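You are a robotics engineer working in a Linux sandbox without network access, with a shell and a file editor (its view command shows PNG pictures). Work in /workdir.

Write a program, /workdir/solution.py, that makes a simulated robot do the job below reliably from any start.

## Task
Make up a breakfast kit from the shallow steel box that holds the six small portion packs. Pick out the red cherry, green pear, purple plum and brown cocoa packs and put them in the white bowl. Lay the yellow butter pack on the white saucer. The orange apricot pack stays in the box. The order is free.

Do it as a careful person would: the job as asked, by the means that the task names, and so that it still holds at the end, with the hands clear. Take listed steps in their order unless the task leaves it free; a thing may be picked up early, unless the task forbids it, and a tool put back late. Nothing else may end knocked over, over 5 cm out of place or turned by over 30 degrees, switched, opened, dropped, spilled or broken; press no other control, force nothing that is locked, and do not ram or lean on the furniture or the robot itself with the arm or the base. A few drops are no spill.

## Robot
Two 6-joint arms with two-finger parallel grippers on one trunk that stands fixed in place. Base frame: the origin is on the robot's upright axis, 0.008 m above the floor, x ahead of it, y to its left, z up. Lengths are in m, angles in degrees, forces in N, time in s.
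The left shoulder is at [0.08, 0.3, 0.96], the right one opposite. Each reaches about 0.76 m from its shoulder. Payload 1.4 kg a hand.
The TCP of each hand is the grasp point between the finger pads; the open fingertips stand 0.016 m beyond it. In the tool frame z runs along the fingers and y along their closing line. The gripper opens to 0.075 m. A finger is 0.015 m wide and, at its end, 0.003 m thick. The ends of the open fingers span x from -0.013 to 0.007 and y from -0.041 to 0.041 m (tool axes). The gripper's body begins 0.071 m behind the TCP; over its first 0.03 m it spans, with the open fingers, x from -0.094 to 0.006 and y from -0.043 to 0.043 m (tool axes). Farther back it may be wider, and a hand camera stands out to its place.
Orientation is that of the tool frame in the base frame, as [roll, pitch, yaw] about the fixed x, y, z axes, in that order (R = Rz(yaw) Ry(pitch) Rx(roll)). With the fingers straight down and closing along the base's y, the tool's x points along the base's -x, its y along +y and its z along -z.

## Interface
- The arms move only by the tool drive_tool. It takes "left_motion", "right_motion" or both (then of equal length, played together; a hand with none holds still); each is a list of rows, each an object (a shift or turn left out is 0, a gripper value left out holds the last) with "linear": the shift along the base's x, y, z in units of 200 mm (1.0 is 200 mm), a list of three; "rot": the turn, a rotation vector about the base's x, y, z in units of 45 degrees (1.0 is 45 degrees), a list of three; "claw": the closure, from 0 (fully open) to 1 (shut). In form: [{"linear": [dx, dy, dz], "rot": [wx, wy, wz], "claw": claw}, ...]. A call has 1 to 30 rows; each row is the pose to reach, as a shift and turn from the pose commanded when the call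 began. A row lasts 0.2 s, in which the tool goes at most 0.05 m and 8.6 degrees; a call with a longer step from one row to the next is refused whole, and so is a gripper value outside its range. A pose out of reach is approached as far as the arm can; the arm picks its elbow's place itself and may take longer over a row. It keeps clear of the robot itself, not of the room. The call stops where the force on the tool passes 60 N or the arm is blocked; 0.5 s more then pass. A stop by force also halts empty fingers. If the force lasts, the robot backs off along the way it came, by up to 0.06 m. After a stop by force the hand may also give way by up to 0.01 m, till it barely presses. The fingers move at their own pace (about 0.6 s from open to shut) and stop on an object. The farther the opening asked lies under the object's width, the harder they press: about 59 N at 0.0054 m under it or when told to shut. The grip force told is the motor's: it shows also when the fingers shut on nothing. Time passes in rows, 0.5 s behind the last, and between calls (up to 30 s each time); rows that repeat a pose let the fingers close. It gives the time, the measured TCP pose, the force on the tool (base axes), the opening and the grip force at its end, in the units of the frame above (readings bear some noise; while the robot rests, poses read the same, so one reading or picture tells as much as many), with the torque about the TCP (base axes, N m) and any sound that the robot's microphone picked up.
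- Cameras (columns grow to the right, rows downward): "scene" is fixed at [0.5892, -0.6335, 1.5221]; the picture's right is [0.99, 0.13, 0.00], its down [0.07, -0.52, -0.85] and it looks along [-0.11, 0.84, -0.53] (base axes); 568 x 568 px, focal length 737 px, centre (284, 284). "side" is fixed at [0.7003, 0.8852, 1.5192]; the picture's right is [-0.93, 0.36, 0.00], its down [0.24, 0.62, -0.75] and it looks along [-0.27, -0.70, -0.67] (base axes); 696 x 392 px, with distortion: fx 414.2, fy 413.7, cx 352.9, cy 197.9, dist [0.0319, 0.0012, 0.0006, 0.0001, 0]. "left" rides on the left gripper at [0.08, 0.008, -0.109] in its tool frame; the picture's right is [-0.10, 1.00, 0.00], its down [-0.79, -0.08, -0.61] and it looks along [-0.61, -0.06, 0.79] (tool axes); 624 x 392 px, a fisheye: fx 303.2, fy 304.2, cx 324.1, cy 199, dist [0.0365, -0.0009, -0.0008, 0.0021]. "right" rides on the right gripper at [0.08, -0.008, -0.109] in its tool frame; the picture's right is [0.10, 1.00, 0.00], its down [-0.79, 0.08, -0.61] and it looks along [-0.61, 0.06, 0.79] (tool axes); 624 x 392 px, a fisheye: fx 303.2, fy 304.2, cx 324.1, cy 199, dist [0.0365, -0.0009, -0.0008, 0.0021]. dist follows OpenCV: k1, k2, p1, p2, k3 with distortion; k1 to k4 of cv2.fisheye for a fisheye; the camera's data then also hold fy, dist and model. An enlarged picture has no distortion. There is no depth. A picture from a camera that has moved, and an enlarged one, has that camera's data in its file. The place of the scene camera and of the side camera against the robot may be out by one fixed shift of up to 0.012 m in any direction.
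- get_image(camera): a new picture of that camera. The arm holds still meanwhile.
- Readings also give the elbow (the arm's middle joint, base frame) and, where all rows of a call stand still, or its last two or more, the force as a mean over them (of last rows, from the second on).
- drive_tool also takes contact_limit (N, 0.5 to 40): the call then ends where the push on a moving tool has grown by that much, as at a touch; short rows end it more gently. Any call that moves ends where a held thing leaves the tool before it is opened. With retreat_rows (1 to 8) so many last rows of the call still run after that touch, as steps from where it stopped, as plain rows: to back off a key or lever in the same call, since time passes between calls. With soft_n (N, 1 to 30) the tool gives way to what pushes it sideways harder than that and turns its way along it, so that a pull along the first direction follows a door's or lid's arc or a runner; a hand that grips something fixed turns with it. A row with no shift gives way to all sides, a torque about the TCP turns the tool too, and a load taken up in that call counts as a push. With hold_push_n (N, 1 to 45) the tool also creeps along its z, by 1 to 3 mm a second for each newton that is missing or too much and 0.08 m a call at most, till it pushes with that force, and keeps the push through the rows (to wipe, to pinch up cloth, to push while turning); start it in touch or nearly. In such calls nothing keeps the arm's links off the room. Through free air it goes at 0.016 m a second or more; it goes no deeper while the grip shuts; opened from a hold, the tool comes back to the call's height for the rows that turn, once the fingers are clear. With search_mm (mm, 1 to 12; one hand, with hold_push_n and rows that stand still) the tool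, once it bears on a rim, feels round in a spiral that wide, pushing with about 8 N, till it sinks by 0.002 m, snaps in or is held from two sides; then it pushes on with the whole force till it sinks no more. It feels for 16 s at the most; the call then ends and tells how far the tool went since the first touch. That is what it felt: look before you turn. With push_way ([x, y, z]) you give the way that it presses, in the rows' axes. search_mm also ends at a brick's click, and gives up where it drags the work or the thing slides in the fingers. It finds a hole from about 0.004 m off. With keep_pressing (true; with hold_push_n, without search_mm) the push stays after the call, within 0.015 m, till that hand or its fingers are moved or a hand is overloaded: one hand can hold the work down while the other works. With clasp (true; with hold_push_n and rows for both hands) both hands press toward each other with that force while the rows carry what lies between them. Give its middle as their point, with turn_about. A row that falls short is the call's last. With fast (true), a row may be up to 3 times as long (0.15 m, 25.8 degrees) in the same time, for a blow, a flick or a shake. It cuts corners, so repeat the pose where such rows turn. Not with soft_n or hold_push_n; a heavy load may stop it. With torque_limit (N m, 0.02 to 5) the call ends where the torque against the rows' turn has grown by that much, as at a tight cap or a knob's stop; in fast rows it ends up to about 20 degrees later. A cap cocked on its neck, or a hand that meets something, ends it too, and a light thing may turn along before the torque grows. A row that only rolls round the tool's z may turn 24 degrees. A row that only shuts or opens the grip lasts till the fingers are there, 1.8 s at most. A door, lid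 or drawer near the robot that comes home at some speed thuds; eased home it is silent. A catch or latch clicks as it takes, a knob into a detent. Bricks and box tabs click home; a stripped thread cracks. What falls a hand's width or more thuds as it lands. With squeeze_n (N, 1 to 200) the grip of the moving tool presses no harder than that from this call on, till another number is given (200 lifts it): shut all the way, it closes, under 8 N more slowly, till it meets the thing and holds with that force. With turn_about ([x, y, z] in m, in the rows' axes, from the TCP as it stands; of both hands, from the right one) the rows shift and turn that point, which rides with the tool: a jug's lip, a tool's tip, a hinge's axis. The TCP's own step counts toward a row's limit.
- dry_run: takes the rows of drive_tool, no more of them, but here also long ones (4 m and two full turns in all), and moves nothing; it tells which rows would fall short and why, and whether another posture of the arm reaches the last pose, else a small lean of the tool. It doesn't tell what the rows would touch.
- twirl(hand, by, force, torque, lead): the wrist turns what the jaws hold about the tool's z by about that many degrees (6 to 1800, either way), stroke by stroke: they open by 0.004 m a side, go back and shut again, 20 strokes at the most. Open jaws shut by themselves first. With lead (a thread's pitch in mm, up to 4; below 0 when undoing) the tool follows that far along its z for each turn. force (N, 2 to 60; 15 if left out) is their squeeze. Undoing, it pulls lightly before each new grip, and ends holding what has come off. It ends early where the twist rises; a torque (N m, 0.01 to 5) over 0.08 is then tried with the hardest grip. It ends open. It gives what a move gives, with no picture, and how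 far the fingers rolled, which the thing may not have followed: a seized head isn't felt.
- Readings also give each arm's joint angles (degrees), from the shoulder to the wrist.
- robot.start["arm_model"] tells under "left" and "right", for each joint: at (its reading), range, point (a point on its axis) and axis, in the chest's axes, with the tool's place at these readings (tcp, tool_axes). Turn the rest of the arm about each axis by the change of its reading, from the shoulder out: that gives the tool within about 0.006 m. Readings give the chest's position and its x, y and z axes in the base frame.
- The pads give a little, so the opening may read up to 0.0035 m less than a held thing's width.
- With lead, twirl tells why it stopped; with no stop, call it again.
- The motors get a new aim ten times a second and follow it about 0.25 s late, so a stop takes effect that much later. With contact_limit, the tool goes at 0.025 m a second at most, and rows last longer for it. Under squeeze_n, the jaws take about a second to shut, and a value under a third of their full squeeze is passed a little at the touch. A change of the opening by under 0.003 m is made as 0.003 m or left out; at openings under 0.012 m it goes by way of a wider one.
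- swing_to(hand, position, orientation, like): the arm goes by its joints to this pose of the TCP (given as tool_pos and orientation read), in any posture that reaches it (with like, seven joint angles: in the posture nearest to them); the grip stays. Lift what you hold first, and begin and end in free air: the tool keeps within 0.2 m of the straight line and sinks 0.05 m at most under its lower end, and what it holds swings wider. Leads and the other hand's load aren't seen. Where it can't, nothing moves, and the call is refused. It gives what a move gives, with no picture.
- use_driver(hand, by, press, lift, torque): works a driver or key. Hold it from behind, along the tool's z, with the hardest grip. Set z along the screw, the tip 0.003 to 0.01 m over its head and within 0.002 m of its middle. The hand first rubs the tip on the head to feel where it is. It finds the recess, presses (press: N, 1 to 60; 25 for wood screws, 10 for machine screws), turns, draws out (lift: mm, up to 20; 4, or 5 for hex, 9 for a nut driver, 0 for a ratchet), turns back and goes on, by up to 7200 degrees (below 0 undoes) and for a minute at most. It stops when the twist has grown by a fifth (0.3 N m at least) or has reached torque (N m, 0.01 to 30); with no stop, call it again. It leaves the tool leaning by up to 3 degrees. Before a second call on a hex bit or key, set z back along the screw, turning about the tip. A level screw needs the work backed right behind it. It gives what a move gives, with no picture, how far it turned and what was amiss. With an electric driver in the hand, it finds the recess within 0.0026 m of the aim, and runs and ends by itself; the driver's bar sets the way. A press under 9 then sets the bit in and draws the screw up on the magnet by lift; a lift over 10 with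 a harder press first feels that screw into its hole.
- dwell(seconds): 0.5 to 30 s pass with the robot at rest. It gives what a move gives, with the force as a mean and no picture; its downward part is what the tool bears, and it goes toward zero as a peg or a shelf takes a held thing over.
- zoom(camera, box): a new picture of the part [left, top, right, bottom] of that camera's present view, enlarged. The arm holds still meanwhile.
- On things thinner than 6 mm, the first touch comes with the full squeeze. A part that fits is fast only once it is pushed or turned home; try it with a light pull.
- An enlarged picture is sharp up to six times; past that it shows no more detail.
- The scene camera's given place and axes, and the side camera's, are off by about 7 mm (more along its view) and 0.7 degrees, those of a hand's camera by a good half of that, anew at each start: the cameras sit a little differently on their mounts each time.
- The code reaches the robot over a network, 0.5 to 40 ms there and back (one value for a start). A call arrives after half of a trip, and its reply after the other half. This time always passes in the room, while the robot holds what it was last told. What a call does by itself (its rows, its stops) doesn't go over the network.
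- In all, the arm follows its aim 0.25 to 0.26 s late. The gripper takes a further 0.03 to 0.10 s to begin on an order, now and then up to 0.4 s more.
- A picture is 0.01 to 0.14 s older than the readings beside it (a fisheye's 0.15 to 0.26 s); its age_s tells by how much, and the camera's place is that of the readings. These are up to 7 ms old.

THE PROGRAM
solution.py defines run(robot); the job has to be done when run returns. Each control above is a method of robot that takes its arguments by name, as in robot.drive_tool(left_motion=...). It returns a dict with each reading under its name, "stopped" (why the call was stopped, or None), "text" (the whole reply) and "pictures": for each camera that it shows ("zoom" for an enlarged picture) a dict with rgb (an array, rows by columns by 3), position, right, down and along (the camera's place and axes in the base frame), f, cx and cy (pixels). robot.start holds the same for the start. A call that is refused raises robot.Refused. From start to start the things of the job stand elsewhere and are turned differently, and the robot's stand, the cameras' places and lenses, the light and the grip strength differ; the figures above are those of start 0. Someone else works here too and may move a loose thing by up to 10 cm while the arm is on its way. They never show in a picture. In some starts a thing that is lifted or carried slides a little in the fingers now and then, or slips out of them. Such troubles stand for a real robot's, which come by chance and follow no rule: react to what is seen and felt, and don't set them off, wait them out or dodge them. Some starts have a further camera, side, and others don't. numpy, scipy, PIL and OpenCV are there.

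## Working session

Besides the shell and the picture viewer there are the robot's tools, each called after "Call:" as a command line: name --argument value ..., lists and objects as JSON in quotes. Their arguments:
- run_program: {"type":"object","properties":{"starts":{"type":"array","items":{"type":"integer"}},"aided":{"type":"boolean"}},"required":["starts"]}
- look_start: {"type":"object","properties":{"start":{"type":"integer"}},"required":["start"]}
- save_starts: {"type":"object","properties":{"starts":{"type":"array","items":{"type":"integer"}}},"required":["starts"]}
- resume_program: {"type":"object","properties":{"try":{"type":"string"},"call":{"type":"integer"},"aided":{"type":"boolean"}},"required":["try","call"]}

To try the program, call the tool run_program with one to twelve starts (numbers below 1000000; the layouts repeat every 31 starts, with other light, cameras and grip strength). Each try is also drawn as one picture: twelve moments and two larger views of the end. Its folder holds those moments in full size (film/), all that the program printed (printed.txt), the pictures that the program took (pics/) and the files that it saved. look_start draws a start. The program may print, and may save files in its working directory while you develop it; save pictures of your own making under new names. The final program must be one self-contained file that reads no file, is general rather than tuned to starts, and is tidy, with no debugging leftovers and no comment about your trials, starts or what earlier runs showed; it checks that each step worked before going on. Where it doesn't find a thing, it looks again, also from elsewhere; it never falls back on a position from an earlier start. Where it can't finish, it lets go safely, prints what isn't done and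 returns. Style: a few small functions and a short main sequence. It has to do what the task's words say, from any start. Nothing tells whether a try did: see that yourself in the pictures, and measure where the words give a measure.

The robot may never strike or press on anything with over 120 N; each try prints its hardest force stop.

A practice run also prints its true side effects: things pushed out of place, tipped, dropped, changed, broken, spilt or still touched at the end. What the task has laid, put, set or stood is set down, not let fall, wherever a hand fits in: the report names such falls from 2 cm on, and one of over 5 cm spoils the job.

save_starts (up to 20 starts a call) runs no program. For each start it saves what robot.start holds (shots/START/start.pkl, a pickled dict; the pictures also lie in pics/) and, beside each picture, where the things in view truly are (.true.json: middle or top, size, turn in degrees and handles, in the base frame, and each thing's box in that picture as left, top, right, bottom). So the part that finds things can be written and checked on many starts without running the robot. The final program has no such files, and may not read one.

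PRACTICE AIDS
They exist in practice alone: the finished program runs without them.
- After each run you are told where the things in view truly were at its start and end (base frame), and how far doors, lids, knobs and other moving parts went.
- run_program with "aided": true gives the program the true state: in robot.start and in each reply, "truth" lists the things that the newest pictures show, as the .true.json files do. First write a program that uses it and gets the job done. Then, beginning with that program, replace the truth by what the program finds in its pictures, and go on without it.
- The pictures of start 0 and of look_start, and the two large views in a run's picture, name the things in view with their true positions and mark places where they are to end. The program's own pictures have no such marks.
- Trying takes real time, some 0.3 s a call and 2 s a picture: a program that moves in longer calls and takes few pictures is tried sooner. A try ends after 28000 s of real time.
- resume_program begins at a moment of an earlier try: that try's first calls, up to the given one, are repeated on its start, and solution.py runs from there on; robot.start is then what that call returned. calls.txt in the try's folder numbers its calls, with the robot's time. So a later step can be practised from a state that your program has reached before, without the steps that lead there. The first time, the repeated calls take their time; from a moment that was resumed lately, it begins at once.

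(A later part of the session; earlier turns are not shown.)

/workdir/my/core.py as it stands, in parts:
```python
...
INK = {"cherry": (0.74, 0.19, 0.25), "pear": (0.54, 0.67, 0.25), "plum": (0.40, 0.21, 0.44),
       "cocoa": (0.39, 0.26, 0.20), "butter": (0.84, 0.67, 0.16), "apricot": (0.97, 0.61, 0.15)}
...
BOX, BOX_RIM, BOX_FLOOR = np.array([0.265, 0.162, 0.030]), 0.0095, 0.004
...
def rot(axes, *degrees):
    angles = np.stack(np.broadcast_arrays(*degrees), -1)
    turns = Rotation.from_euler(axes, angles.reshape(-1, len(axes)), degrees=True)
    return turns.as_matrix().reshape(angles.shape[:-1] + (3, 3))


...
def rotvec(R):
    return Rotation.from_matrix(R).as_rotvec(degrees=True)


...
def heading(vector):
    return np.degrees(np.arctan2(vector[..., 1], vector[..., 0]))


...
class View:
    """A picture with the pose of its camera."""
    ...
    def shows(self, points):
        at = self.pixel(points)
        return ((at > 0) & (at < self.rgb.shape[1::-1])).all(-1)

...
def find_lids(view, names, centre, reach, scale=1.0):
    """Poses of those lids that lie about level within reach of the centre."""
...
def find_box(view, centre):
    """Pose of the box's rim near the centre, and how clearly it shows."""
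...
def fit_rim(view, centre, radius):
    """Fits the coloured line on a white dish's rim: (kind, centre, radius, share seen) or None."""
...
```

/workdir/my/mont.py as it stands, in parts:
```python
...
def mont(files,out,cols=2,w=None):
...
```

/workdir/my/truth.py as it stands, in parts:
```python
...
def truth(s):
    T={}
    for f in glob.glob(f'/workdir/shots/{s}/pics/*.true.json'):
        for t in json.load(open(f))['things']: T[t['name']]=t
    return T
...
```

```bash
cd /workdir && cat my/base.py && cat my/build.py && cat my/truth.py && cat my/mont.py
```

```text
import numpy as np, pickle, time, cv2
from scipy.spatial.transform import Rotation as Rot

def frame(R=np.eye(3), p=(0,0,0)):
    T=np.eye(4);T[:3,:3]=R;T[:3,3]=p;return T
def rot(seq,*a):
    a=np.stack(np.broadcast_arrays(*a),-1)
    return Rot.from_euler(seq,a.reshape(-1,len(seq)),degrees=True).as_matrix().reshape(a.shape[:-1]+(3,3))
R0=np.array([[0,0,1.],[0,1,0],[-1,0,0]])
def orient(az,tilt,roll=0): return rot('ZYX',az,90-tilt,roll)@R0
UPPER,FORE,WRIST=0.264,0.2523,0.074
def ik(side,R,p):
    w=p-R@np.array([0.0441,0,0.1663])-[0.06,0.3*side,0.96]
    az=np.arctan2(w[...,1],w[...,0])
    M=np.swapaxes(rot('Z',np.degrees(az)),-1,-2)@R@R0.T
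    a4=np.arctan2(-M[...,2,0],M[...,0,0]); j5=np.arcsin(np.clip(M[...,1,0],-1,1)); j6=np.arctan2(-M[...,1,2],M[...,1,1])
    r=np.hypot(w[...,0],w[...,1])-0.02-WRIST*np.cos(a4); h=w[...,2]+WRIST*np.sin(a4)
    span=np.hypot(r,h)
    bend=np.arccos(np.clip((span**2-UPPER**2-FORE**2)/(2*UPPER*FORE),-1,1))
    a2=np.arctan2(-h,r)-np.arctan2(FORE*np.sin(bend),UPPER+FORE*np.cos(bend))
    return np.degrees(np.stack([az,a2,bend,a4-a2-bend-np.radians(13.76),j5,j6],-1)),span
def fk(side,q):
    az,a2,b,j4,j5,j6=q; a4=a2+b+j4+13.76
    ang=np.radians([a2,a2+b,a4]); L=np.array([UPPER,FORE,WRIST])
    w=rot('Z',az)@[0.02+L@np.cos(ang),0,-L@np.sin(ang)]+[0.06,0.3*side,0.96]
    R=rot('Z',az)@rot('YZX',a4,j5,j6)@R0
    return frame(R,w+R@[0.0441,0,0.1663])
def proj(c,P):
    d=np.array(P)-c['position']; z=d@c['along']
    return np.stack([c['cx']+c['f']*(d@c['right'])/z,c['cy']+c['f']*(d@c['down'])/z],-1)
LOG=[]
class Arm:
    def __init__(s,robot,h):
        s.robot=robot;s.h=h;s.side=1 if h=='left' else -1; s.r=robot.start; s.cmd=s.pose()
    def pose(s): return frame(rot('xyz',*s.r[s.h+'_orientation']),s.r[s.h+'_tool_pos'])
    def play(s,Ts,claw=None,**kw):
        rows=[{'linear':list((T[:3,3]-s.cmd[:3,3])/0.2),'rot':list(Rot.from_matrix(T[:3,:3]@s.cmd[:3,:3].T).as_rotvec(degrees=True)/45)} for T in Ts]
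        if claw is not None:
            for r in rows: r['claw']=claw
        s.r=s.robot.drive_tool(**{s.h+'_motion':rows},**kw); s.cmd=Ts[-1]; s.note('go')
    def note(s,tag):
        T=s.pose(); r=s.r
        print(tag,r['t'],'cmd',np.round(s.cmd[:3,3],4),'err',np.round((T[:3,3]-s.cmd[:3,3])*1000,1),np.round(Rot.from_matrix(T[:3,:3]@s.cmd[:3,:3].T).as_rotvec(degrees=True),1),'F',r[s.h+'_wrist_force'],r[s.h+'_grip_width'],r[s.h+'_gripper_force'],r['stopped'] or '',[v for k,v in r.items() if 'reach' in k] or '')
        LOG.append((tag,s.cmd,{k:v for k,v in r.items() if k!='pictures'}))
    def go(s,p,R,hold=0,**kw):
        q0,_=ik(s.side,s.cmd[:3,:3],s.cmd[:3,3]); q1,sp=ik(s.side,R,np.array(p,float))
        assert sp<0.515,sp
        n=int(max(np.linalg.norm(p-s.cmd[:3,3])/0.03,Rot.from_matrix(R@s.cmd[:3,:3].T).magnitude()*57.3/5))+1
        s.play([fk(s.side,q0+(q1-q0)*k/n) for k in range(1,n+1)]+[frame(R,p)]*hold,**kw)
    def step(s,d,hold=0,**kw): s.go(s.cmd[:3,3]+np.array(d)/1000,s.cmd[:3,:3],hold,**kw)
    def dwell(s,t): s.r=s.robot.dwell(seconds=t); s.note('dwell')
    def pic(s,box=None,cam=None):
        cam=cam or s.h
        r=s.robot.zoom(camera=cam,box=box) if box else s.robot.get_image(camera=cam)
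        LOG.append(('pic',cam,s.pose(),list(r['pictures'].values())[0],r.get('truth'),s.r[s.h+'_grip_width'],s.r[s.h+'_joint angles']))
    def view(s,cam,c,w):
        pc=s.robot.start['pictures'][cam]; u=proj(pc,c); w=w*pc['f']/np.linalg.norm(c-pc['position'])
        s.pic([int(u[0]-w),int(u[1]-w),int(u[0]+w),int(u[1]+w)],cam)
import sys,textwrap
p=open('/workdir/my/labels.txt').read()
P='\n'.join(f'    "{l}"' for l in textwrap.wrap(p,105))
s=''.join(open('/workdir/my/'+f).read() for f in sys.argv[2:]).replace('@PRINT@',P)
open(sys.argv[1],'w').write(s)
import json,glob
def truth(s):
    T={}
    for f in glob.glob(f'/workdir/shots/{s}/pics/*.true.json'):
        for t in json.load(open(f))['things']: T[t['name']]=t
    return T
if __name__=='__main__':
  for s in range(20,40):
    T=truth(s)
    print(s,' | '.join(f"{n[:4]} {T[n]['centre']} {T[n]['size']} {T[n]['yaw']:.0f}" for n in ['fruit pan','cereal bowl','saucer'] if n in T))
    print('   ',' | '.join(f"{n[:3]} {T[n+' portion']['centre'][:2]} {T[n+' portion']['yaw']:.0f}" for n in ['cherry','pear','plum','butter','cocoa','apricot'] if n+' portion' in T), T['cherry portion']['size'],T['plum portion']['size'],T['plum portion']['foot_top_z'])
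import sys,cv2,numpy as np
def mont(files,out,cols=2,w=None):
    ims=[cv2.imread(f) if isinstance(f,str) else f[...,::-1].copy() for f in files]
    if w: ims=[cv2.resize(i,(w,int(i.shape[0]*w/i.shape[1])),interpolation=cv2.INTER_AREA if w<i.shape[1] else cv2.INTER_CUBIC) for i in ims]
    for i,f in zip(ims,files):
        if isinstance(f,str): cv2.putText(i,f.split('/')[-1][:-4],(4,14),0,.45,(0,255,255),1)
    H=max(i.shape[0] for i in ims);W=max(i.shape[1] for i in ims)
    ims=[cv2.copyMakeBorder(i,0,H-i.shape[0],0,W-i.shape[1],0) for i in ims]
    while len(ims)%cols: ims.append(ims[0]*0)
    cv2.imwrite(out,np.vstack([np.hstack(ims[k:k+cols]) for k in range(0,len(ims),cols)]))
if __name__=='__main__': mont(sys.argv[4:],sys.argv[1],int(sys.argv[2]),int(sys.argv[3]))
```

```bash
cd /workdir && cat my/plan.py && cat my/t4.py && sed -n '/def finger_outline/,$p' my/vis.py
```

```text
TRAY=np.array([0.265,0.162,0.030]); TRAY_RIM=0.0095; TRAY_FLOOR=0.004
DISH={'bowl':dict(radius=0.072,height=0.058,floor=0.42,base=0.005),'saucer':dict(radius=0.068,height=0.0195,floor=0.55,base=0.005)}
def combos(*axes): return [a.ravel() for a in np.meshgrid(*axes,indexing='ij')]
def unit(az): return np.stack([np.cos(np.radians(az)),np.sin(np.radians(az)),0*az],-1)
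def box_points(size,nx=3,ny=3,nz=2): return np.stack(combos(*[np.linspace(-s/2,s/2,n) for s,n in zip(size,(nx,ny,nz))]),-1)
def hand_points(side,gap):
    d=np.r_[0:0.04:0.005,0.04:0.08:0.008]; thick=np.interp(d,[0,0.027,0.069],[0.003,0.008,0.026])
    e=d[:8:2]
    finger=np.r_[np.c_[0.005+0*d,gap/2+thick,0.016-d],np.c_[-0.006-0.85*e,gap/2+0.003+0.1*e,0.016-e],[[0.005,gap/2,0.016],[-0.006,gap/2,0.016]]]
    body=box_points([0.11,0.1,0.04],2,5,3)+[-0.044,0,-0.08]
    stick=np.linspace([0.015,0.008*side,-0.11],[0.075,0.008*side,-0.11],7)
    camera=box_points([0.03]*3,3,2,3)@rot('Y',-37.7).T+[0.0885,0.008*side,-0.12]
    return np.r_[finger,finger*[1,-1,1],body,stick,camera]
class World:
    def height(s,P,skip=None):
        H=np.zeros(P.shape[:-1]); xy=P[...,:2]
        u=np.abs((xy-s.tray[:2,3])@s.tray[:2,:2])-TRAY[:2]/2
        H=np.interp(u.max(-1),[-TRAY_RIM-0.005,-TRAY_RIM-0.001,0.002,0.003],[TRAY_FLOOR,TRAY[2],TRAY[2],0])
        for n,(c,r) in s.dishes.items():
            d=DISH[n]; H=np.maximum(H,np.interp(np.linalg.norm(xy-c[:2],axis=-1),[d['floor']*r,r-0.003,r+0.006,r+0.007],[d['base'],d['height'],d['height'],0]))
        H=H+s.counter
        for n,T in s.packs.items():
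            if n!=skip:
                out=(np.abs((xy-T[:2,3])@T[:2,:2])-PACK[:2]/2).max(-1)
                H=np.maximum(H,T[2,3]+PACK[2]/2-4*np.maximum(out,0))
        return H
def strain(side,R,p):
    q,span=ik(side,R,p)
    over=np.max([np.abs(q[...,3])-82,np.abs(q[...,4])-75,np.abs(q[...,5])-110,np.abs(q[...,0])-100],0)
    return np.where((over>0)|(span>0.511),np.inf,np.maximum(span-0.495,0)/0.016)
def plan_grasp(w,side,name):
    T=w.packs[name]; yaw=np.degrees(np.arctan2(T[1,0],T[0,0])); out=[]
    for turn in range(4):
        width,length=PACK[[1,0]] if turn%2==0 else PACK[[0,1]]
        for room in (0.007,0.005,0.0035):
            tilt,back,bias=combos(np.arange(10,56,2.5),[0,0.12,0.24],[-0.0015,0,0.0015])
            R=orient(yaw+90*turn,tilt); a=unit(yaw+90*turn)
            tip=T[:3,3]-np.outer(back*length,a)+R[:,:,1]*bias[:,None]-[0,0,PACK[2]/2]
            p=tip-R@[0.005,0,0.016]-0.005*a+[0,0,0.001]
            P=np.einsum('nij,kj->nki',R,hand_points(side,width+2*room))+p[:,None]
            hit=np.maximum(w.height(P,name)-P[...,2],0).max(1)
            cost=strain(side,R,p)+hit*300+tilt/30+back*3+(0.007-room+abs(bias))*150
            for t in np.unique(tilt):
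                i=np.where(tilt==t,cost,np.inf).argmin()
                if tilt[i]==t and np.isfinite(cost[i]): out.append((cost[i],frame(R[i],p[i]),width+2*room,dict(turn=turn,tilt=t,back=back[i],room=room,bias=bias[i],hit=round(hit[i]*1000,1),span=ik(side,R[i],p[i])[1].round(3))))
    return sorted(out,key=lambda o:o[0])
def plan_release(w,side,held,gap,spot,leeway,rest):
    az0=np.degrees(np.arctan2(spot[1]-0.3*side,spot[0]-0.06))
    az,tilt,roll,near=combos(az0+np.arange(-30,31,15.),np.arange(10,71,2.5),np.arange(-60,61,15.),np.linspace(0,leeway,4))
    R=orient(az,tilt,roll); p=spot-near[:,None]*unit(az0)-R@held[:3,3]; p[:,2]=rest
    pts=np.r_[apply(held,box_points(PACK)),hand_points(side,gap)]
    P=np.einsum('nij,kj->nki',R,pts)+p[:,None]
    need=w.height(P)-P[...,2]; p[:,2]+=need.max(1)
    fall=need.max(1)-need[:,:18].max(1); lean=np.degrees(np.arccos(np.abs((R@held[:3,2])[:,2]).clip(0,1)))
    cost=strain(side,R,p)+fall*150+(lean/25)**2+near*40+(np.abs(az-az0)+np.abs(roll))/100
    i=cost.argmin()
    return cost[i],frame(R[i],p[i]),dict(az=round(az[i]-az0),tilt=tilt[i],roll=roll[i],near=near[i].round(3),fall=round(fall[i]*1000),lean=round(lean[i]),up=round((p[i,2]+(R[i]@held[:3,3])[2]-rest)*1000),span=ik(side,R[i],p[i])[1].round(3))
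for f in ('base','vis','plan'): exec(open(f'my/{f}.py').read())
import sys;sys.path.insert(0,'my');from truth import truth
def world(s):
    T=truth(s);w=World();w.counter=T['saucer']['foot_top_z'][0]
    w.packs={n:frame(rot('Z',T[n+' portion']['yaw']),T[n+' portion']['centre']) for n in NAMES[:5]}
    c=w.packs['cocoa'];w.packs['apricot']=c@frame(p=[0,0.09,0]);w.tray=c@frame(rot('Z',90),[0.035,0,0])
    w.dishes={'bowl':(np.array(T['cereal bowl']['centre']),0.072),'saucer':(np.array(T['saucer']['centre']),sum(T['saucer']['size'][:2])/4)}
    return w
f=lambda d:' '.join(f'{k}={float(v):g}' for k,v in d.items())
if __name__=='__main__':
 for s in (0,1,7,12,19,20,24,26,30):
    w=world(s);side=-1 if s==30 else 1
    for n in NAMES[:5]:
        G=plan_grasp(w,side,n); T=w.packs.pop(n)
        if not G: print(s,n,'NO');continue
        d='saucer' if n=='butter' else 'bowl'
        best=None
        for g in G[:60:5]:
            r=plan_release(w,side,np.linalg.inv(g[1])@T,0.042,w.dishes[d][0],0.03,w.counter+0.012)
            if best is None or g[0]+r[0]<best[0]: best=(g[0]+r[0],g,r)
        _,g,r=best
        if n in('cherry','plum','butter') or s in(26,30): print(s,n[:3],round(g[0],1),f(g[3]),'|',round(r[0],1),f(r[2]))
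def finger_outline(gap):
    corners=np.array([[.005,.0085,-.011],[.005,.003,.016],[.005,0,.016],[-.006,0,.016],[-.026,0,-.008]])
    t=[np.linspace(0.1,0.9,n)[:,None] for n in (12,3,5,8)]
    pts=np.vstack([a+(b-a)*k for a,b,k in zip(corners,corners[1:],t)])+[0,gap/2,0]
    way=np.vstack([(b-a)+0*k for a,b,k in zip(corners,corners[1:],t)])
    return np.r_[pts,pts*[1,-1,1]],np.r_[way,-way*[1,-1,1]]
def mount_shift(view,tool,gap):
    pts,way=finger_outline(gap); pts=apply(tool,pts); way=way@tool[:3,:3].T
    out=np.cross(pts-view.T[:3,3],way); out*=0.0006/np.linalg.norm(out,axis=1)[:,None]
    img=np.log(blur(view.rgb.mean(2),1)+10); best=np.zeros(3)
    for step,n in ((0.001,(10,10,16)),(0.00025,(5,5,8))):
        S=best+step*np.stack(np.meshgrid(*[np.arange(-k,k+1) for k in n]),-1).reshape(-1,3)@view.T[:3,:3].T
        P=pts-S[:,None]
        score=np.tanh((view.sample(img,P+out)-view.sample(img,P-out))/0.25).mean(1)
        best=S[score.argmax()]
    return best@tool[:3,:3],score.max()
```

```bash
cd /workdir && cat my/t5.py my/e3.py && ls runs/005_start0 runs/005_start0/pics runs/006_start19/pics && head -c 1500 shots/0/pics/000_scene.true.json
```

```text
import sys;sys.path.insert(0,'my')
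import lib,pickle,time;from lib import *;from truth import truth
np.set_printoptions(precision=3,suppress=True,linewidth=200)
for s in range(40):
  d=pickle.load(open(f'shots/{s}/start.pkl','rb'));T=truth(s)
  for cam in ('scene','side'):
    v=View(d['pictures'][cam]);out=f'{s} {cam} ';t=time.time()
    C=find_circles(v,np.array([0.6,0.1,0.89]),0.75,np.arange(0.06,0.081,0.003),6)
    for n in ('cereal bowl','saucer'):
        c=np.array([*T[n]['centre'][:2],T[n]['foot_top_z'][1]]); c=v.eye+(c-v.eye)*(0.89-v.eye[2])/(c[2]-v.eye[2])
        e=[np.linalg.norm(c-x) for x in C]; i=np.argmin(e); r=fit_rim(v,C[i],0.068)
        out+=f'| {n[:4]} rank {i} err {e[i]*1000:.0f} '+(f'{r[0]} {r[3]:.2f}' if r else 'none')+('' if v.shows(c) else ' OUT')
    out+=' false '+str([r[0] for x in C[2:] if (r:=fit_rim(v,x,0.068))])
    G=np.array([0.6,0.1,0.88])+grid(250,500,0.003);m=blur(ink_map(v,'pear',G),4)-blur(ink_map(v,'pear',G),10)
    pk=list(peaks(m,G,4,0.05));e=[np.linalg.norm((p-T['pear portion']['centre'])[:2]) for _,p in pk];i=np.argmin(e)
    print(out,'| pear',i,round(e[i]*1000),np.array([p[0] for p in pk[:2]]))
def run(robot):
    a=Arm(robot,'left')
    T={t['name'].split()[0]:np.array(t['centre']) for t in robot.start['truth']}
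    a.go([0.25,0.55,0.98],orient(20,0),claw=0)
    for n in ('cherry','pear','plum','apricot','cocoa','butter'): a.view('scene',T[n],0.06)
    a.view('scene',T['pear']/2+T['cocoa']/2,0.15)
    a.view('scene',T['cereal'],0.1)
    a.view('scene',T['saucer'],0.1)
    pickle.dump(LOG,open('log.pkl','wb'))
runs/005_start0:
calls.txt
film
film.png
log.pkl
pics
printed.txt
solution.py

runs/005_start0/pics:
000_left.json
000_left.png
000_right.json
000_right.png
000_scene.json
000_scene.png
000_side.json
000_side.png
001_zoom.json
001_zoom.png
002_zoom.json
002_zoom.png
003_zoom.json
003_zoom.png
004_zoom.json
004_zoom.png
005_zoom.json
005_zoom.png
006_zoom.json
006_zoom.png
012_left.json
012_left.png
013_zoom.json
013_zoom.png
016_zoom.json
016_zoom.png
020_zoom.json
020_zoom.png
023_zoom.json
023_zoom.png
027_zoom.json
027_zoom.png
030_zoom.json
030_zoom.png
034_zoom.json
034_zoom.png
050_zoom.json
050_zoom.png
064_zoom.json
064_zoom.png
078_zoom.json
078_zoom.png
080_left.json
080_left.png
081_zoom.json
081_zoom.png
084_left.json
084_left.png
085_zoom.json
085_zoom.png
087_zoom.json
087_zoom.png
088_zoom.json
088_zoom.png
090_zoom.json
090_zoom.png
093_zoom.json
093_zoom.png
095_zoom.json
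095_zoom.png
097_zoom.json
097_zoom.png
099_zoom.json
099_zoom.png
102_zoom.json
102_zoom.png

runs/006_start19/pics:
000_left.json
000_left.png
000_right.json
000_right.png
000_scene.json
000_scene.png
000_side.json
000_side.png
002_zoom.json
002_zoom.png
003_zoom.json
003_zoom.png
004_zoom.json
004_zoom.png
005_zoom.json
005_zoom.png
006_zoom.json
006_zoom.png
007_zoom.json
007_zoom.png
008_zoom.json
008_zoom.png
009_zoom.json
009_zoom.png
010_zoom.json
010_zoom.png
{"time_s": 0.0, "things": [{"name": "cherry portion", "centre": [0.564, 0.31, 0.863], "size": [0.044, 0.033, 0.014], "yaw": -180.0, "tilt": 0, "foot_top_z": [0.856, 0.87], "box": [340, 309, 370, 330]}, {"name": "cereal bowl", "centre": [0.536, 0.474, 0.881], "size": [0.148, 0.141, 0.058], "yaw": -155.0, "tilt": 0, "foot_top_z": [0.852, 0.91], "box": [303, 223, 389, 282]}, {"name": "pear portion", "centre": [0.565, 0.23, 0.863], "size": [0.044, 0.033, 0.014], "yaw": -180.0, "tilt": 0, "foot_top_z": [0.856, 0.87], "box": [336, 339, 368, 363]}, {"name": "plum portion", "centre": [0.565, 0.15, 0.863], "size": [0.044, 0.033, 0.014], "yaw": -180.0, "tilt": 0, "foot_top_z": [0.856, 0.87], "box": [332, 373, 366, 398]}, {"name": "cocoa portion", "centre": [0.64, 0.23, 0.863], "size": [0.044, 0.033, 0.014], "yaw": -180.0, "tilt": 0, "foot_top_z": [0.856, 0.87], "box": [389, 344, 421, 367]}, {"name": "butter portion", "centre": [0.639, 0.32, 0.863], "size": [0.044, 0.033, 0.014], "yaw": -180.0, "tilt": 0, "foot_top_z": [0.856, 0.87], "box": [390, 310, 420, 331]}, {"name": "saucer", "centre": [0.608, -0.001, 0.862], "size": [0.136, 0.129, 0.019], "yaw": -7.0, "tilt": 0, "foot_top_z": [0.852, 0.871], "box": [319, 429, 436, 516]}, {"name": "probe thermometer", "centre": [0.555, -0.328, 0.863], "size": [0.275, 0.036, 0.022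], "yaw": -90.0, "tilt": 0, "foot_top_z": [0.852, 0.874]}, {"name": "fruit pan", "centre": [0.605, 0.23, 0.867], "size": [0.265, 0.162, 0.03], "yaw": -90.0, "tilt": 0, "fo
```

View /workdir/start0/pics/000_scene.png

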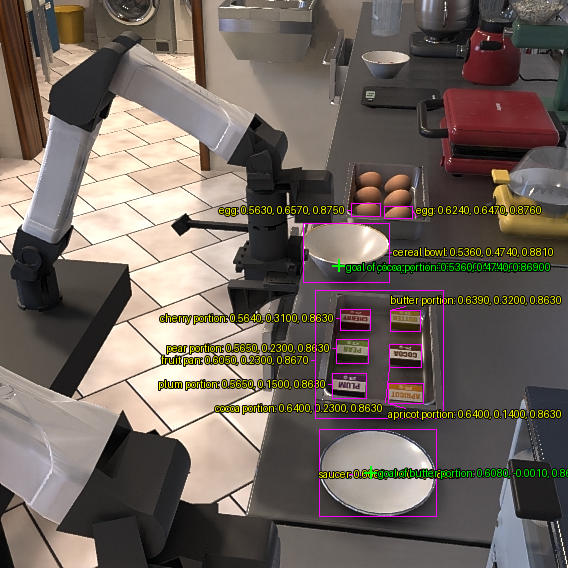

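```bash
cd /workdir && P=runs/005_start0/pics; python3 my/mont.py my/a.png 3 480 $P/012_left.png $P/080_left.png $P/084_left.png $P/013_zoom.png $P/081_zoom.png $P/085_zoom.png; cat my/e2.py
```

```text
def run(robot):
    a=Arm(robot,'left')
    T={t['name'].split()[0]:np.array(t['centre']) for t in robot.start['truth']}
    print(ik(1,a.cmd[:3,:3],a.cmd[:3,3]),robot.start['left_joint angles'])
    for cam in ('scene','side'):
        for n,w in (('cereal',0.09),('saucer',0.09),('butter',0.06)): a.view(cam,T[n],w)
    B=[170,0,480,250]
    a.go([0.42,0.3,0.98],orient(0,10),claw=0); a.dwell(1)
    a.go([0.51,0.23,0.96],orient(0,10)); a.dwell(1); a.pic(); a.pic([100,0,540,280])
    for n,tilt in (('cherry',22),('pear',22),('plum',25),('apricot',38),('cocoa',36),('butter',36)):
        a.go(T[n]+[-0.02,0,0.05],orient(0,tilt)); a.dwell(1); a.pic([220,10,420,210])
    a.go(T['cocoa']+[-0.02,0,0.05],orient(0,36)); a.dwell(1)
    for ax in (1,0,2):
        for d in (2,2,2,2,-2,-2,-2,-2,-2,-2,4):
            v=np.zeros(3);v[ax]=d; a.step(v,hold=1)
        a.pic(B)
    a.go([0.5,0.2,0.96],orient(0,20,40)); a.pic(); a.pic([100,0,540,280])
    a.go([0.5,0.26,0.96],orient(0,20,-40)); a.pic(); a.pic([100,0,540,280])
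    a.go([0.58,0.23,0.96],orient(0,40,0),claw=0); 
    for cam in ('scene','side'): a.view(cam,a.pose()[:3,3]+[-0.05,0,0.03],0.11)
    for claw in (0,0.2,0.4,0.6,0.8,0.95):
        a.step([0,0,0],hold=3,claw=claw); a.pic([200,100,440,340])
    pickle.dump(LOG,open('log.pkl','wb'))
```

View /workdir/my/a.png

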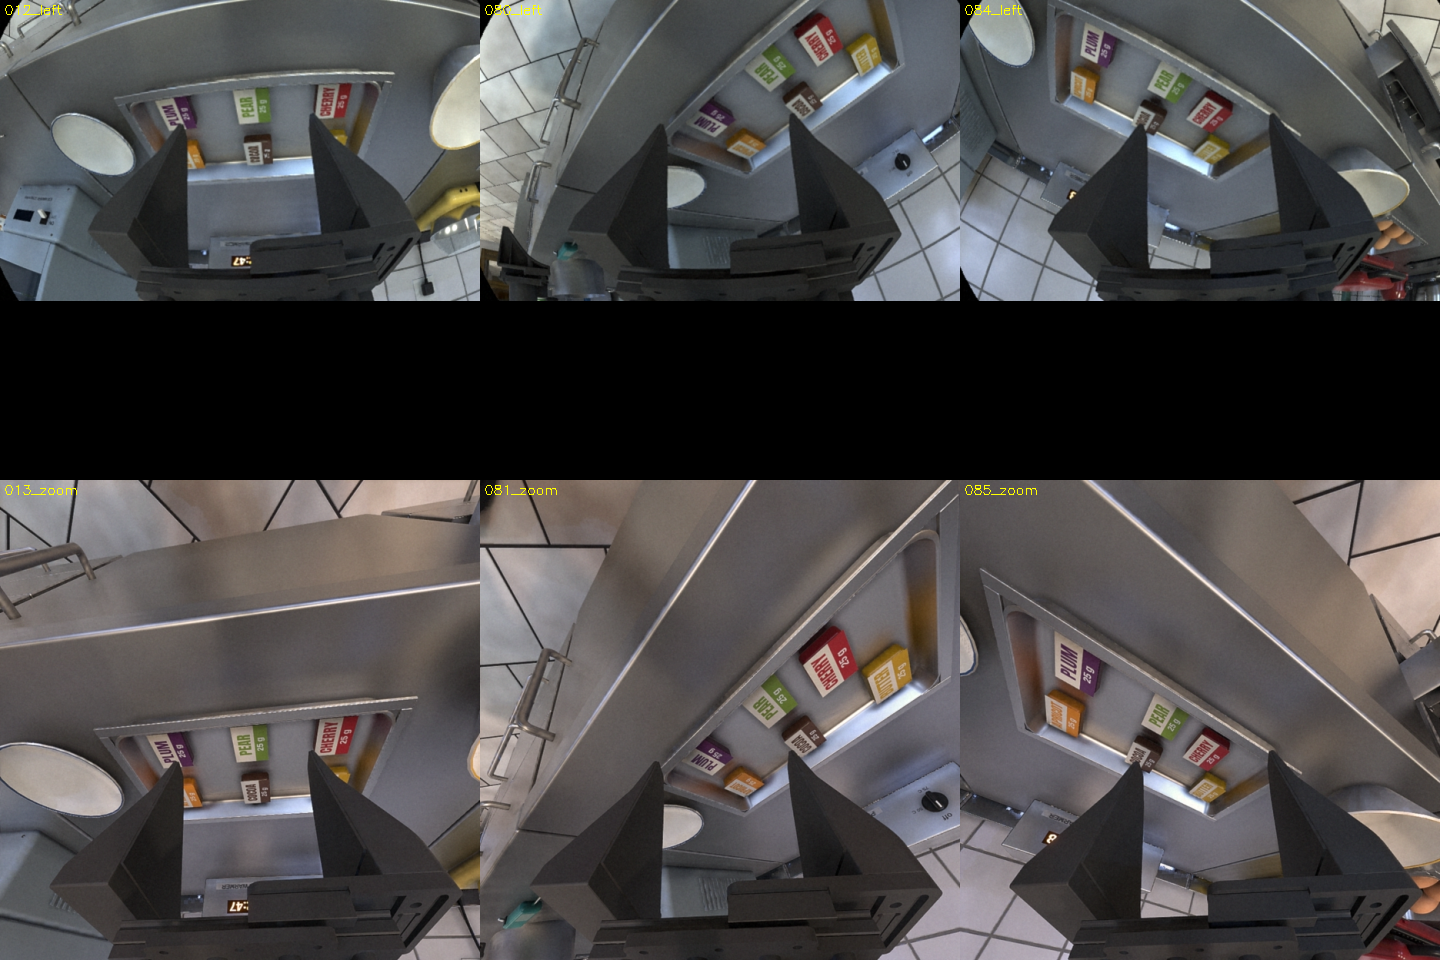

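```bash
cd /workdir && python3 my/build.py my/lib.py core.py && cat > my/t6.py <<'E'
import sys;sys.path.insert(0,'my')
import lib,pickle,time;from lib import *;from truth import truth
np.set_printoptions(precision=3,suppress=True,linewidth=200)
for run,s in (('005_start0',0),('006_start19',19)):
    L=[e for e in pickle.load(open(f'runs/{run}/log.pkl','rb')) if e[0]=='pic']
    T=truth(s)
    for k,(_,cam,tool,pic,tr,gap,q) in enumerate(L[:18]):
        v=View(pic)
        for t in tr or []: T[t['name']]=t
        out=f'{k} {cam} f={pic["f"]:.0f} '
        for n in ('cereal bowl','saucer'):
            c=np.array([*T[n]['centre'][:2],T[n]['foot_top_z'][1]])
            if v.shows(c):
                lib.trace=lambda *a:print('     ',*a)
                r=fit_rim(v,c+[0.003,0.002,0],0.068)
                out+=f'| {n[-4:]} '+(f'{r[0]} {(r[1]-c)*1000} r={r[2]:.4f} {r[3]:.2f}' if r else 'none')
        lib.trace=lambda *a:None
        c=np.array(T['fruit pan']['centre']) if 'fruit pan' in T else np.array(T['cocoa portion']['centre'])
        t=time.time();F=find_lids(v,list(INK),np.array([*c[:2],T['cocoa portion']['foot_top_z'][1]]),0.13);out+=f' [{time.time()-t:.1f}s]'
        for n,l in F.items():
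            if n+' portion' in T: out+=f' {n[:3]} {np.round((l[:3,3]-T[n+" portion"]["centre"]-[0,0,0.007])*1000)} {np.round(rotvec(l[:3,:3]@rot("Z",-T[n+" portion"]["yaw"])),1)}'
        if len(F)>3:
            t=time.time();b,m=find_box(v,c+[0,0,0.015]);out+=f' BOX {np.round((b[:3,3]-c)*1000)} {heading(b[:3,0]):.0f} {m:.2f} {time.time()-t:.1f}s'
        print(out)
E
python3 my/t6.py
```

```text
      rim [0.545 0.498 0.91 ] [70.462 -2.387  1.436] 0.8583333333333333 0.48198427942590516 [198.974 175.592 158.152]
0 scene f=4063 | bowl bowl [ 9.413 23.702  0.   ] r=0.0705 0.86 [0.5s]
      rim [0.616 0.008 0.871] [64.992  0.152  0.118] 1.0 -0.5502103269100189 [182.86  174.532 168.083]
1 scene f=2886 | ucer saucer [8.142 9.266 0.   ] r=0.0650 1.00 [0.5s]
2 scene f=5506  [0.5s]
      rim [0.534 0.483 0.91 ] [68.801  0.015 -0.415] 1.0 0.7214997493094415 [188.42  171.993 155.672]
3 side f=1689 | bowl bowl [-2.305  9.333  0.   ] r=0.0688 1.00 [0.4s] but [ -4.  -2. -11.] [ 0.3 -0.3  0.4]
      rim [0.606 0.013 0.871] [62.613 -0.067 -0.545] 0.9833333333333333 -0.37945512290728295 [180.711 171.781 162.204]
4 side f=2373 | ucer saucer [-2.382 13.912  0.   ] r=0.0626 0.98 [0.5s]
5 side f=2787  [0.4s] che [-4. -1. -9.] [ 0.1 -0.3  0.4] but [ -4.  -2. -11.] [ 0.2 -0.3  0.5]
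      rim [0.525 0.481 0.91 ] [69.403 -0.239 -0.173] 0.49166666666666664 0.16066206621511256 [227.146 228.816 210.636]
      rim [0.599 0.007 0.871] [66.545  5.848 -4.05 ] 0.4666666666666667 -0.048377866756969264 [130.98  138.597 133.707]
6 left f=303 | bowl bowl [-11.177   6.915   0.   ] r=0.0694 0.49| ucer none [0.4s] pea [-11.   1.  -2.] [1.4 2.3 0.9] plu [64. 82. -4.] [ 1.8 -0.8  0.8] coc [-10.   2.  -5.] [1.2 2.5 0.5]
      rim [0.598 0.01  0.871] [64.95   6.198 -2.901] 0.4583333333333333 -0.030548977039077066 [121.695 118.195 124.441]
7 left f=303 | ucer none [0.4s] che [-11.   3.   0.] [1.  2.2 0.6] pea [-11.   1.  -1.] [1.1 2.8 0.8] coc [-12.   3.  -3.] [1.  2.9 0.8]
8 left f=804  [0.5s]
9 left f=804  [0.4s] che [-11.   0.  -3.] [0.8 2.9 0.3] pea [-10.  -1.  -4.] [0.9 3.2 0.9] coc [-8.  0. -7.] [0.8 2.6 0.9]
10 left f=804  [0.4s] plu [-9.  2. -3.] [0.9 2.8 0.7] apr [-7.  3. -7.] [0.9 2.3 0.9]
11 left f=804  [0.5s]
12 left f=804  [0.5s] coc [-8.  1. -7.] [0.6 2.5 1.4]
13 left f=804  [0.5s] but [-6. -1. -8.] [0.2 2.3 1.2]
14 left f=482  [0.4s] che [-10.  -1.  -5.] [0.7 2.7 0.7] pea [-9. -1. -5.] [0.1 3.2 0.8]
15 left f=482  [0.5s] che [-10.  -0.  -4.] [0.7 2.7 0.7]
16 left f=482  [0.4s] che [-10.  -0.  -4.] [0.7 2.7 0.7]
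17 left f=303 | ucer none [0.5s] che [-16.  10.  -3.] [ 1.7  4.1 -0.3] pea [-15.   9.  -5.] [1.7 3.8 0.4]
0 scene f=6331  [0.4s] che [-4.  3.  2.] [-0.1 -0.1 -0.2]
1 scene f=6423  [0.5s] pea [-5. -0. -3.] [-0.4  0.4 -0.3]
2 scene f=6615  [0.5s] plu [-7.  3.  3.] [-0.5  0.5 -0.4]
3 scene f=6715  [0.4s] apr [-7.  2.  2.] [-0.3  0.1 -0.1]
4 scene f=6518  [0.5s] coc [-6.  3.  4.] [-0.   0.3 -0.3]
5 scene f=6331  [0.5s]
6 scene f=2592  [0.2s] che [-4.  3.  1.] [ 0.1 -0.2 -0.1] pea [-5. -0. -3.] [-0.3  0.3 -0.3] plu [-7.  3.  3.] [-0.2  0.4 -0.4] coc [-6.  2.  3.] [ 0.2  0.3 -0.3] but [-3.  0. -3.] [ 0.6 -0.5 -0. ] apr [-6.  2.  1.] [-0.3  0.1 -0.1] BOX [-4.  2. 15.] 82 0.78 1.9s
      rim [0.624 0.384 0.922] [70.009  0.22   0.125] 1.0 1.028674251997533 [250.417 216.622 199.661]
7 scene f=3546 | bowl bowl [-2.686  3.247  0.   ] r=0.0700 1.00 [0.5s]
      rim [ 0.664 -0.122  0.884] [67.161  0.856  0.147] 1.0 -0.4900590904057026 [241.903 215.332 212.926]
8 scene f=4303 | ucer saucer [-9.024  3.233  0.   ] r=0.0672 1.00 [0.5s]
```

```bash
cd /workdir && cat > my/t7.py <<'E'
import sys;sys.path.insert(0,'my')
import lib,pickle,time;from lib import *;from truth import truth;from mont import mont
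np.set_printoptions(precision=3,suppress=True,linewidth=200)
ims=[]
for run,s,k,n in (('005_start0',0,2,'butter'),('005_start0',0,6,'plum'),('005_start0',0,8,'cherry'),('005_start0',0,11,'apricot'),('006_start19',19,5,'butter'),('005_start0',0,13,'butter')):
    L=[e for e in pickle.load(open(f'runs/{run}/log.pkl','rb')) if e[0]=='pic']
    T=truth(s);_,cam,tool,pic,tr,gap,q=L[k];v=View(pic)
    for t in tr or []: T[t['name']]=t
    lib.trace=lambda *a:print('     ',*a)
    c=np.array(T['fruit pan']['centre']) if 'fruit pan' in T else np.array(T['cocoa portion']['centre'])
    print(k,n,T[n+' portion']['centre'])
    F=find_lids(v,[n],np.array([*c[:2],T['cocoa portion']['foot_top_z'][1]]),0.13)
    ims.append(pic['rgb'])
mont(ims,'my/a.png',3,420)
E
python3 my/t7.py
```

```text
2 butter [0.639, 0.32, 0.863]
      lid butter 1.0 0.0 [0.789 0.184 0.87 ] [-0.  0.  0.]
      lid butter 1.0 0.04645901545882225 [0.788 0.259 0.877] [-10.627  13.951   8.9  ]
      lid butter 1.0 0.16887538135051727 [0.548 0.462 0.845] [7.692 6.28  9.42 ]
6 plum [0.565, 0.15, 0.863]
      lid plum 0.9264956712722778 0.7745069265365601 [0.629 0.232 0.866] [ 1.811 -0.806  0.773]
8 cherry [0.579, 0.283, 0.863]
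      lid cherry 1.0 0.07681292295455933 [1.592 0.081 0.625] [-15.097 -30.15  -13.71 ]
      lid cherry 1.0 -0.023410920053720474 [0.618 0.458 0.822] [29.247 -2.955 16.471]
      lid cherry 1.0 0.0 [0.418 0.185 0.87 ] [ 0.  0. -0.]
11 apricot [0.64, 0.14, 0.863]
      lid apricot 1.0 0.06220812350511551 [0.902 0.262 0.839] [-7.355 -6.939 -1.801]
      lid apricot 1.0 0.019194776192307472 [0.93  0.339 0.829] [ 5.348 -2.611 10.207]
      lid apricot 0.9611743092536926 0.0997210219502449 [1.199 0.298 0.749] [ 32.871 -22.871   6.033]
5 butter [0.679, 0.209, 0.875]
      lid butter 1.0 0.2919175922870636 [0.424 0.254 1.099] [ 11.906   5.616 -13.815]
      lid butter 0.9700579643249512 0.0 [0.82  0.095 0.883] [-0.048 -0.061 -0.001]
      lid butter 0.9700579643249512 0.0 [0.816 0.163 0.885] [ 1.101 -1.788  1.092]
13 butter [0.639, 0.32, 0.863]
      lid butter 0.775397002696991 0.26819783449172974 [0.54  0.126 0.877] [-3.453  1.242 -1.501]
      lid butter 0.7513598799705505 0.9451065063476562 [0.633 0.319 0.862] [0.161 2.316 1.184]
```

View /workdir/my/a.png

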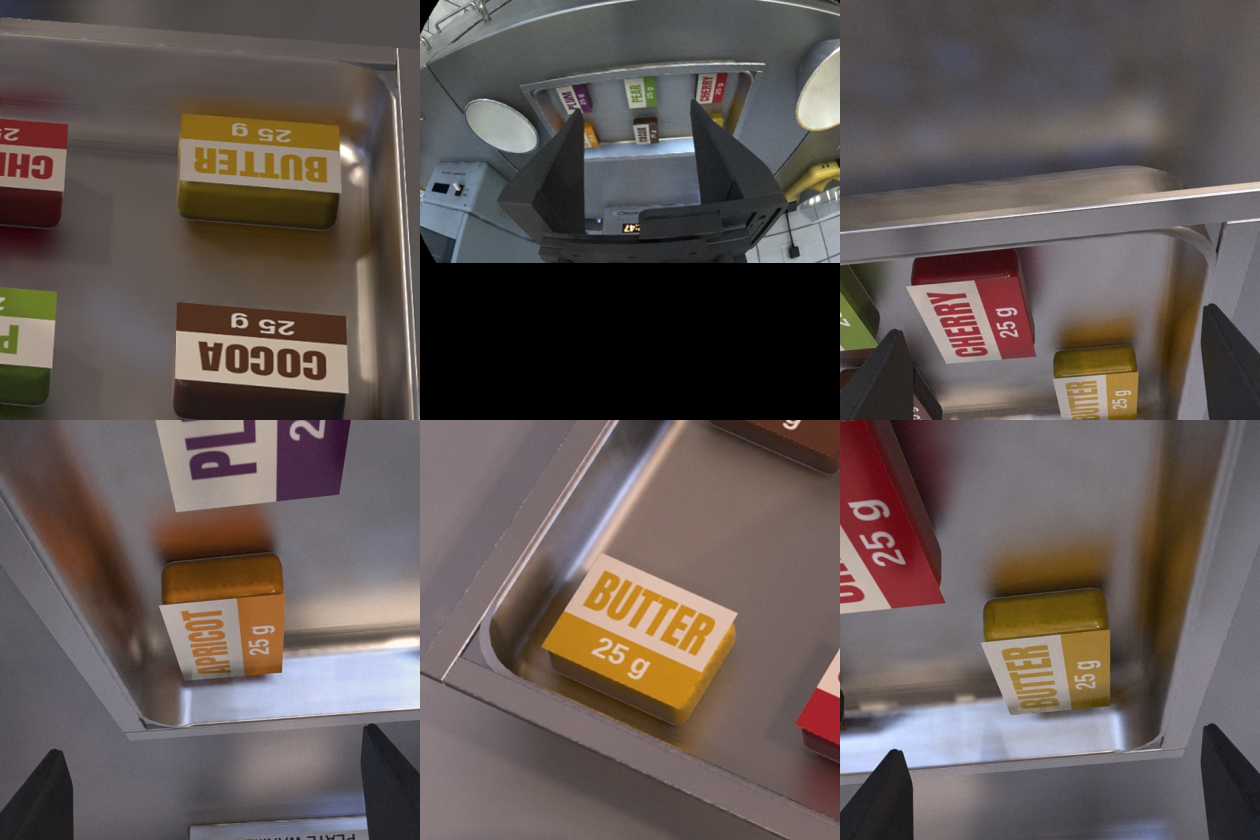

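```bash
cd /workdir && python3 - <<'E'
import sys;sys.path.insert(0,'my');from truth import truth
for s in range(12):
    T=truth(s);print(s,[tuple(int(round(x*1000)) for x in t['size']) for n,t in T.items() if 'portion' in n])
E
cat runs/005_start0/printed.txt | cut -c1-220 | head -12; python3 - <<'E'
import pickle
L=pickle.load(open('/workdir/runs/005_start0/log.pkl','rb'))
print([e for e in L if e[0]=='go'][1][2])
print({k:v for k,v in [e for e in L if e[0]=='pic'][6][3].items() if k!='rgb'})
E
```

```text
0 [(44, 33, 14), (44, 33, 14), (44, 33, 14), (44, 33, 14), (44, 33, 14), (44, 33, 14)]
1 [(44, 33, 15), (44, 33, 15), (44, 33, 15), (44, 33, 15), (44, 33, 15), (44, 33, 15)]
2 [(44, 34, 14), (44, 34, 14), (44, 34, 14), (44, 34, 14), (44, 34, 14), (44, 34, 14)]
3 [(44, 33, 15), (44, 33, 15), (44, 33, 15), (44, 33, 15), (44, 33, 15)]
4 [(45, 34, 14), (45, 34, 14), (45, 34, 14), (45, 34, 14), (45, 34, 14)]
5 [(43, 33, 14), (43, 33, 14), (43, 33, 14), (43, 33, 14), (43, 33, 14)]
6 [(43, 33, 14), (43, 33, 14), (43, 33, 14), (43, 33, 14), (43, 33, 14)]
7 [(44, 33, 14), (44, 33, 14), (44, 33, 14), (44, 33, 14), (44, 33, 14), (44, 33, 14)]
8 [(43, 33, 15), (43, 33, 15), (43, 33, 15), (43, 33, 15), (43, 33, 15), (43, 33, 15)]
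9 [(45, 34, 15), (45, 34, 15), (45, 34, 15), (45, 34, 15), (45, 34, 15), (45, 34, 15)]
10 [(45, 34, 15), (45, 34, 15), (45, 34, 15), (45, 34, 15), (45, 34, 15)]
11 [(46, 35, 14), (46, 35, 14), (46, 35, 14), (46, 35, 14), (46, 35, 14), (46, 35, 14)]
(array([ -0.25862428, -63.5234678 ,  78.81809901,  61.74714186,
        -0.29522835,   0.34134698]), np.float64(0.398979726242122)) [0.3, 26.4, 0.0, 92.6, 61.7, 89.7, -0.3]
go 1.4 cmd [0.42 0.3  0.98] err [-0.7 -1.4 -6.4] [-0.2  0.9 -0.2] F [-2.5, -1.6, -3.7] 0.075 0.0  
dwell 2.9 cmd [0.42 0.3  0.98] err [-0.7 -1.5 -6.5] [-0.2  0.9 -0.2] F [0.0, -0.4, -1.8] 0.075 0.1  
go 4.2 cmd [0.51 0.23 0.96] err [-0.9  0.9  4.4] [-0.2 -0.6 -0.1] F [-10.9, 1.6, -4.6] 0.075 0.1  
dwell 5.7 cmd [0.51 0.23 0.96] err [-0.8  0.8  4.3] [-0.3 -0.6 -0.2] F [-6.1, 1.8, -1.8] 0.075 0.0  
go 7.2 cmd [0.544 0.31  0.913] err [ 0.2 -0.7 -5.2] [0.1 0.6 0. ] F [1.8, -0.2, 0.4] 0.075 0.0  
dwell 8.7 cmd [0.544 0.31  0.913] err [ 0.2 -0.3 -5.2] [0.1 0.6 0.1] F [4.6, -0.4, 0.1] 0.075 0.1  
go 9.8 cmd [0.545 0.23  0.913] err [0.  0.6 3.4] [-0.2 -0.5 -0.3] F [0.7, 0.8, 0.1] 0.075 0.1  
dwell 11.3 cmd [0.545 0.23  0.913] err [0.  0.5 3.2] [-0.2 -0.5 -0.3] F [-3.2, 1.1, -0.2] 0.075 0.1  
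go 12.4 cmd [0.545 0.15  0.913] err [-3.3  0.6  2. ] [-0.1  0.2 -0.1] F [-3.0, 1.3, -0.5] 0.075 0.1  
dwell 13.9 cmd [0.545 0.15  0.913] err [-3.4  0.3  2. ] [-0.1  0.3 -0.2] F [-4.8, 1.5, -1.2] 0.075 0.0  
{'stopped': None, 'text': "t: 4.2\nleft_tool_pos: [0.5091, 0.2309, 0.9644]\nleft_orientation: [-179.8, 10.6, 179.9]\nleft_wrist_force: [-10.9, 1.6, -4.6]\nleft_moment: [-0.04, -0.04, -0.1]\nleft_grip_width: 0.075\nleft_gripper_force: 0.1\nleft_joint angles: [8.4, 45.9, 0.0, 42.9, 80.6, 91.3, 8.2]\nleft_elbow: [0.267, 0.2691, 1.1439]\nright_tool_pos: [0.3974, -0.2982, 0.8842]\nright_orientation: [179.6, 0.1, -179.6]\nright_wrist_force: [-0.3, 0.3, -0.4]\nright_moment: [-0.01, 0.03, -0.02]\nright_grip_width: 0.075\nright_gripper_force: 0.1\nright_joint angles: [0.1, 26.8, 0.0, 93.3, 59.8, 89.6, -0.2]\nright_elbow: [0.199, -0.2999, 1.1961]\nleft joints allow a turn about the tool's z of: [130.0, -110.0]\nchest position: [-0.0, -0.0002, 0.9601]\nchest axes: [[1.0, 0.0, 0.0], [0.0, 1.0, 0.0], [0.0, 0.0, 1.0]]", 't': 4.2, 'left_tool_pos': [0.5091, 0.2309, 0.9644], 'left_orientation': [-179.8, 10.6, 179.9], 'left_wrist_force': [-10.9, 1.6, -4.6], 'left_moment': [-0.04, -0.04, -0.1], 'left_grip_width': 0.075, 'left_gripper_force': 0.1, 'left_joint angles': [8.4, 45.9, 0.0, 42.9, 80.6, 91.3, 8.2], 'left_elbow': [0.267, 0.2691, 1.1439], 'right_tool_pos': [0.3974, -0.2982, 0.8842], 'right_orientation': [179.6, 0.1, -179.6], 'right_wrist_force': [-0.3, 0.3, -0.4], 'right_moment': [-0.01, 0.03, -0.02], 'right_grip_width': 0.075, 'right_gripper_force': 0.1, 'right_joint angles': [0.1, 26.8, 0.0, 93.3, 59.8, 89.6, -0.2], 'right_elbow': [0.199, -0.2999, 1.1961], "left joints allow a turn about the tool's z of": [130.0, -110.0], 'chest position': [-0.0, -0.0002, 0.9601], 'chest axes':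 [[1.0, 0.0, 0.0], [0.0, 1.0, 0.0], [0.0, 0.0, 1.0]], 'truth': [{'name': 'cherry portion', 'centre': [0.564, 0.31, 0.863], 'size': [0.044, 0.033, 0.014], 'yaw': -180.0, 'tilt': 0, 'foot_top_z': [0.856, 0.87]}, {'name': 'cereal bowl', 'centre': [0.536, 0.474, 0.881], 'size': [0.148, 0.141, 0.058], 'yaw': -155.0, 'tilt': 0, 'foot_top_z': [0.852, 0.91]}, {'name': 'pear portion', 'centre': [0.565, 0.23, 0.863], 'size': [0.044, 0.033, 0.014], 'yaw': -180.0, 'tilt': 0, 'foot_top_z': [0.856, 0.87]}, {'name': 'plum portion', 'centre': [0.565, 0.15, 0.863], 'size': [0.044, 0.033, 0.014], 'yaw': -180.0, 'tilt': 0, 'foot_top_z': [0.856, 0.87]}, {'name': 'cocoa portion', 'centre': [0.64, 0.23, 0.863], 'size': [0.044, 0.033, 0.014], 'yaw': -180.0, 'tilt': 0, 'foot_top_z': [0.856, 0.87]}, {'name': 'butter portion', 'centre': [0.639, 0.32, 0.863], 'size': [0.044, 0.033, 0.014], 'yaw': -180.0, 'tilt': 0, 'foot_top_z': [0.856, 0.87]}, {'name': 'saucer', 'centre': [0.608, -0.001, 0.862], 'size': [0.136, 0.129, 0.019], 'yaw': -7.0, 'tilt': 0, 'foot_top_z': [0.852, 0.871]}, {'name': 'fruit pan', 'centre': [0.605, 0.23, 0.867], 'size': [0.265, 0.162, 0.03], 'yaw': -90.0, 'tilt': 0, 'foot_top_z': [0.852, 0.882]}, {'name': 'apricot portion', 'centre': [0.64, 0.14, 0.863], 'size': [0.044, 0.033, 0.014], 'yaw': -180.0, 'tilt': 0, 'foot_top_z': [0.856, 0.87]}, {'name': 'probe thermometer', 'centre': [0.555, -0.328, 0.863], 'size': [0.275, 0.036, 0.022], 'yaw': -90.0, 'tilt': 0, 'foot_top_z': [0.852, 0.874]}, {'name': 'ice maker switch', 'centre': [0.702, -0.19, 0.932], 'handles': [[0.697, -0.19, 0.931]], 'moves': 'turns', 'axis': [0.0, 1.0, 0.0], 'pivot': [0.713, -0.19, 0.937], 'now': -0.0, 'shut_open': [0.0, 44.0]}, {'name': 'salad counter top drawer', 'centre': [0.664, -0.33, 0.669], 'handles':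 [[0.433, -0.331, 0.725]], 'moves': 'slides', 'axis': [-1.0, 0.0, 0.0], 'now': 0.0, 'shut_open': [0.0, 0.46]}, {'name': 'blending pot', 'centre': [0.636, -0.6, 0.907], 'size': [0.276, 0.178, 0.11], 'yaw': -180.0, 'tilt': 0, 'foot_top_z': [0.852, 0.962]}, {'name': 'egg', 'centre': [0.563, 0.657, 0.875], 'size': [0.057, 0.043, 0.043], 'yaw': -175.0, 'tilt': 28, 'foot_top_z': [0.842, 0.909]}, {'name': 'egg', 'centre': [0.624, 0.647, 0.876], 'size': [0.057, 0.043, 0.043], 'yaw': 180.0, 'tilt': 23, 'foot_top_z': [0.844, 0.908]}]}
{'position': array([0.4107, 0.2392, 1.0574]), 'right': array([0.0995, 0.995 , 0.0137]), 'down': array([ 0.6606, -0.0764,  0.7468]), 'along': array([ 0.7441, -0.0652, -0.6649]), 'f': 303.2, 'cx': 324.1, 'cy': 199.0, 'fy': 304.2, 'dist': array([ 0.0365, -0.0009, -0.0008,  0.0021]), 'model': 'fisheye', 'age_s': 0.199}
```

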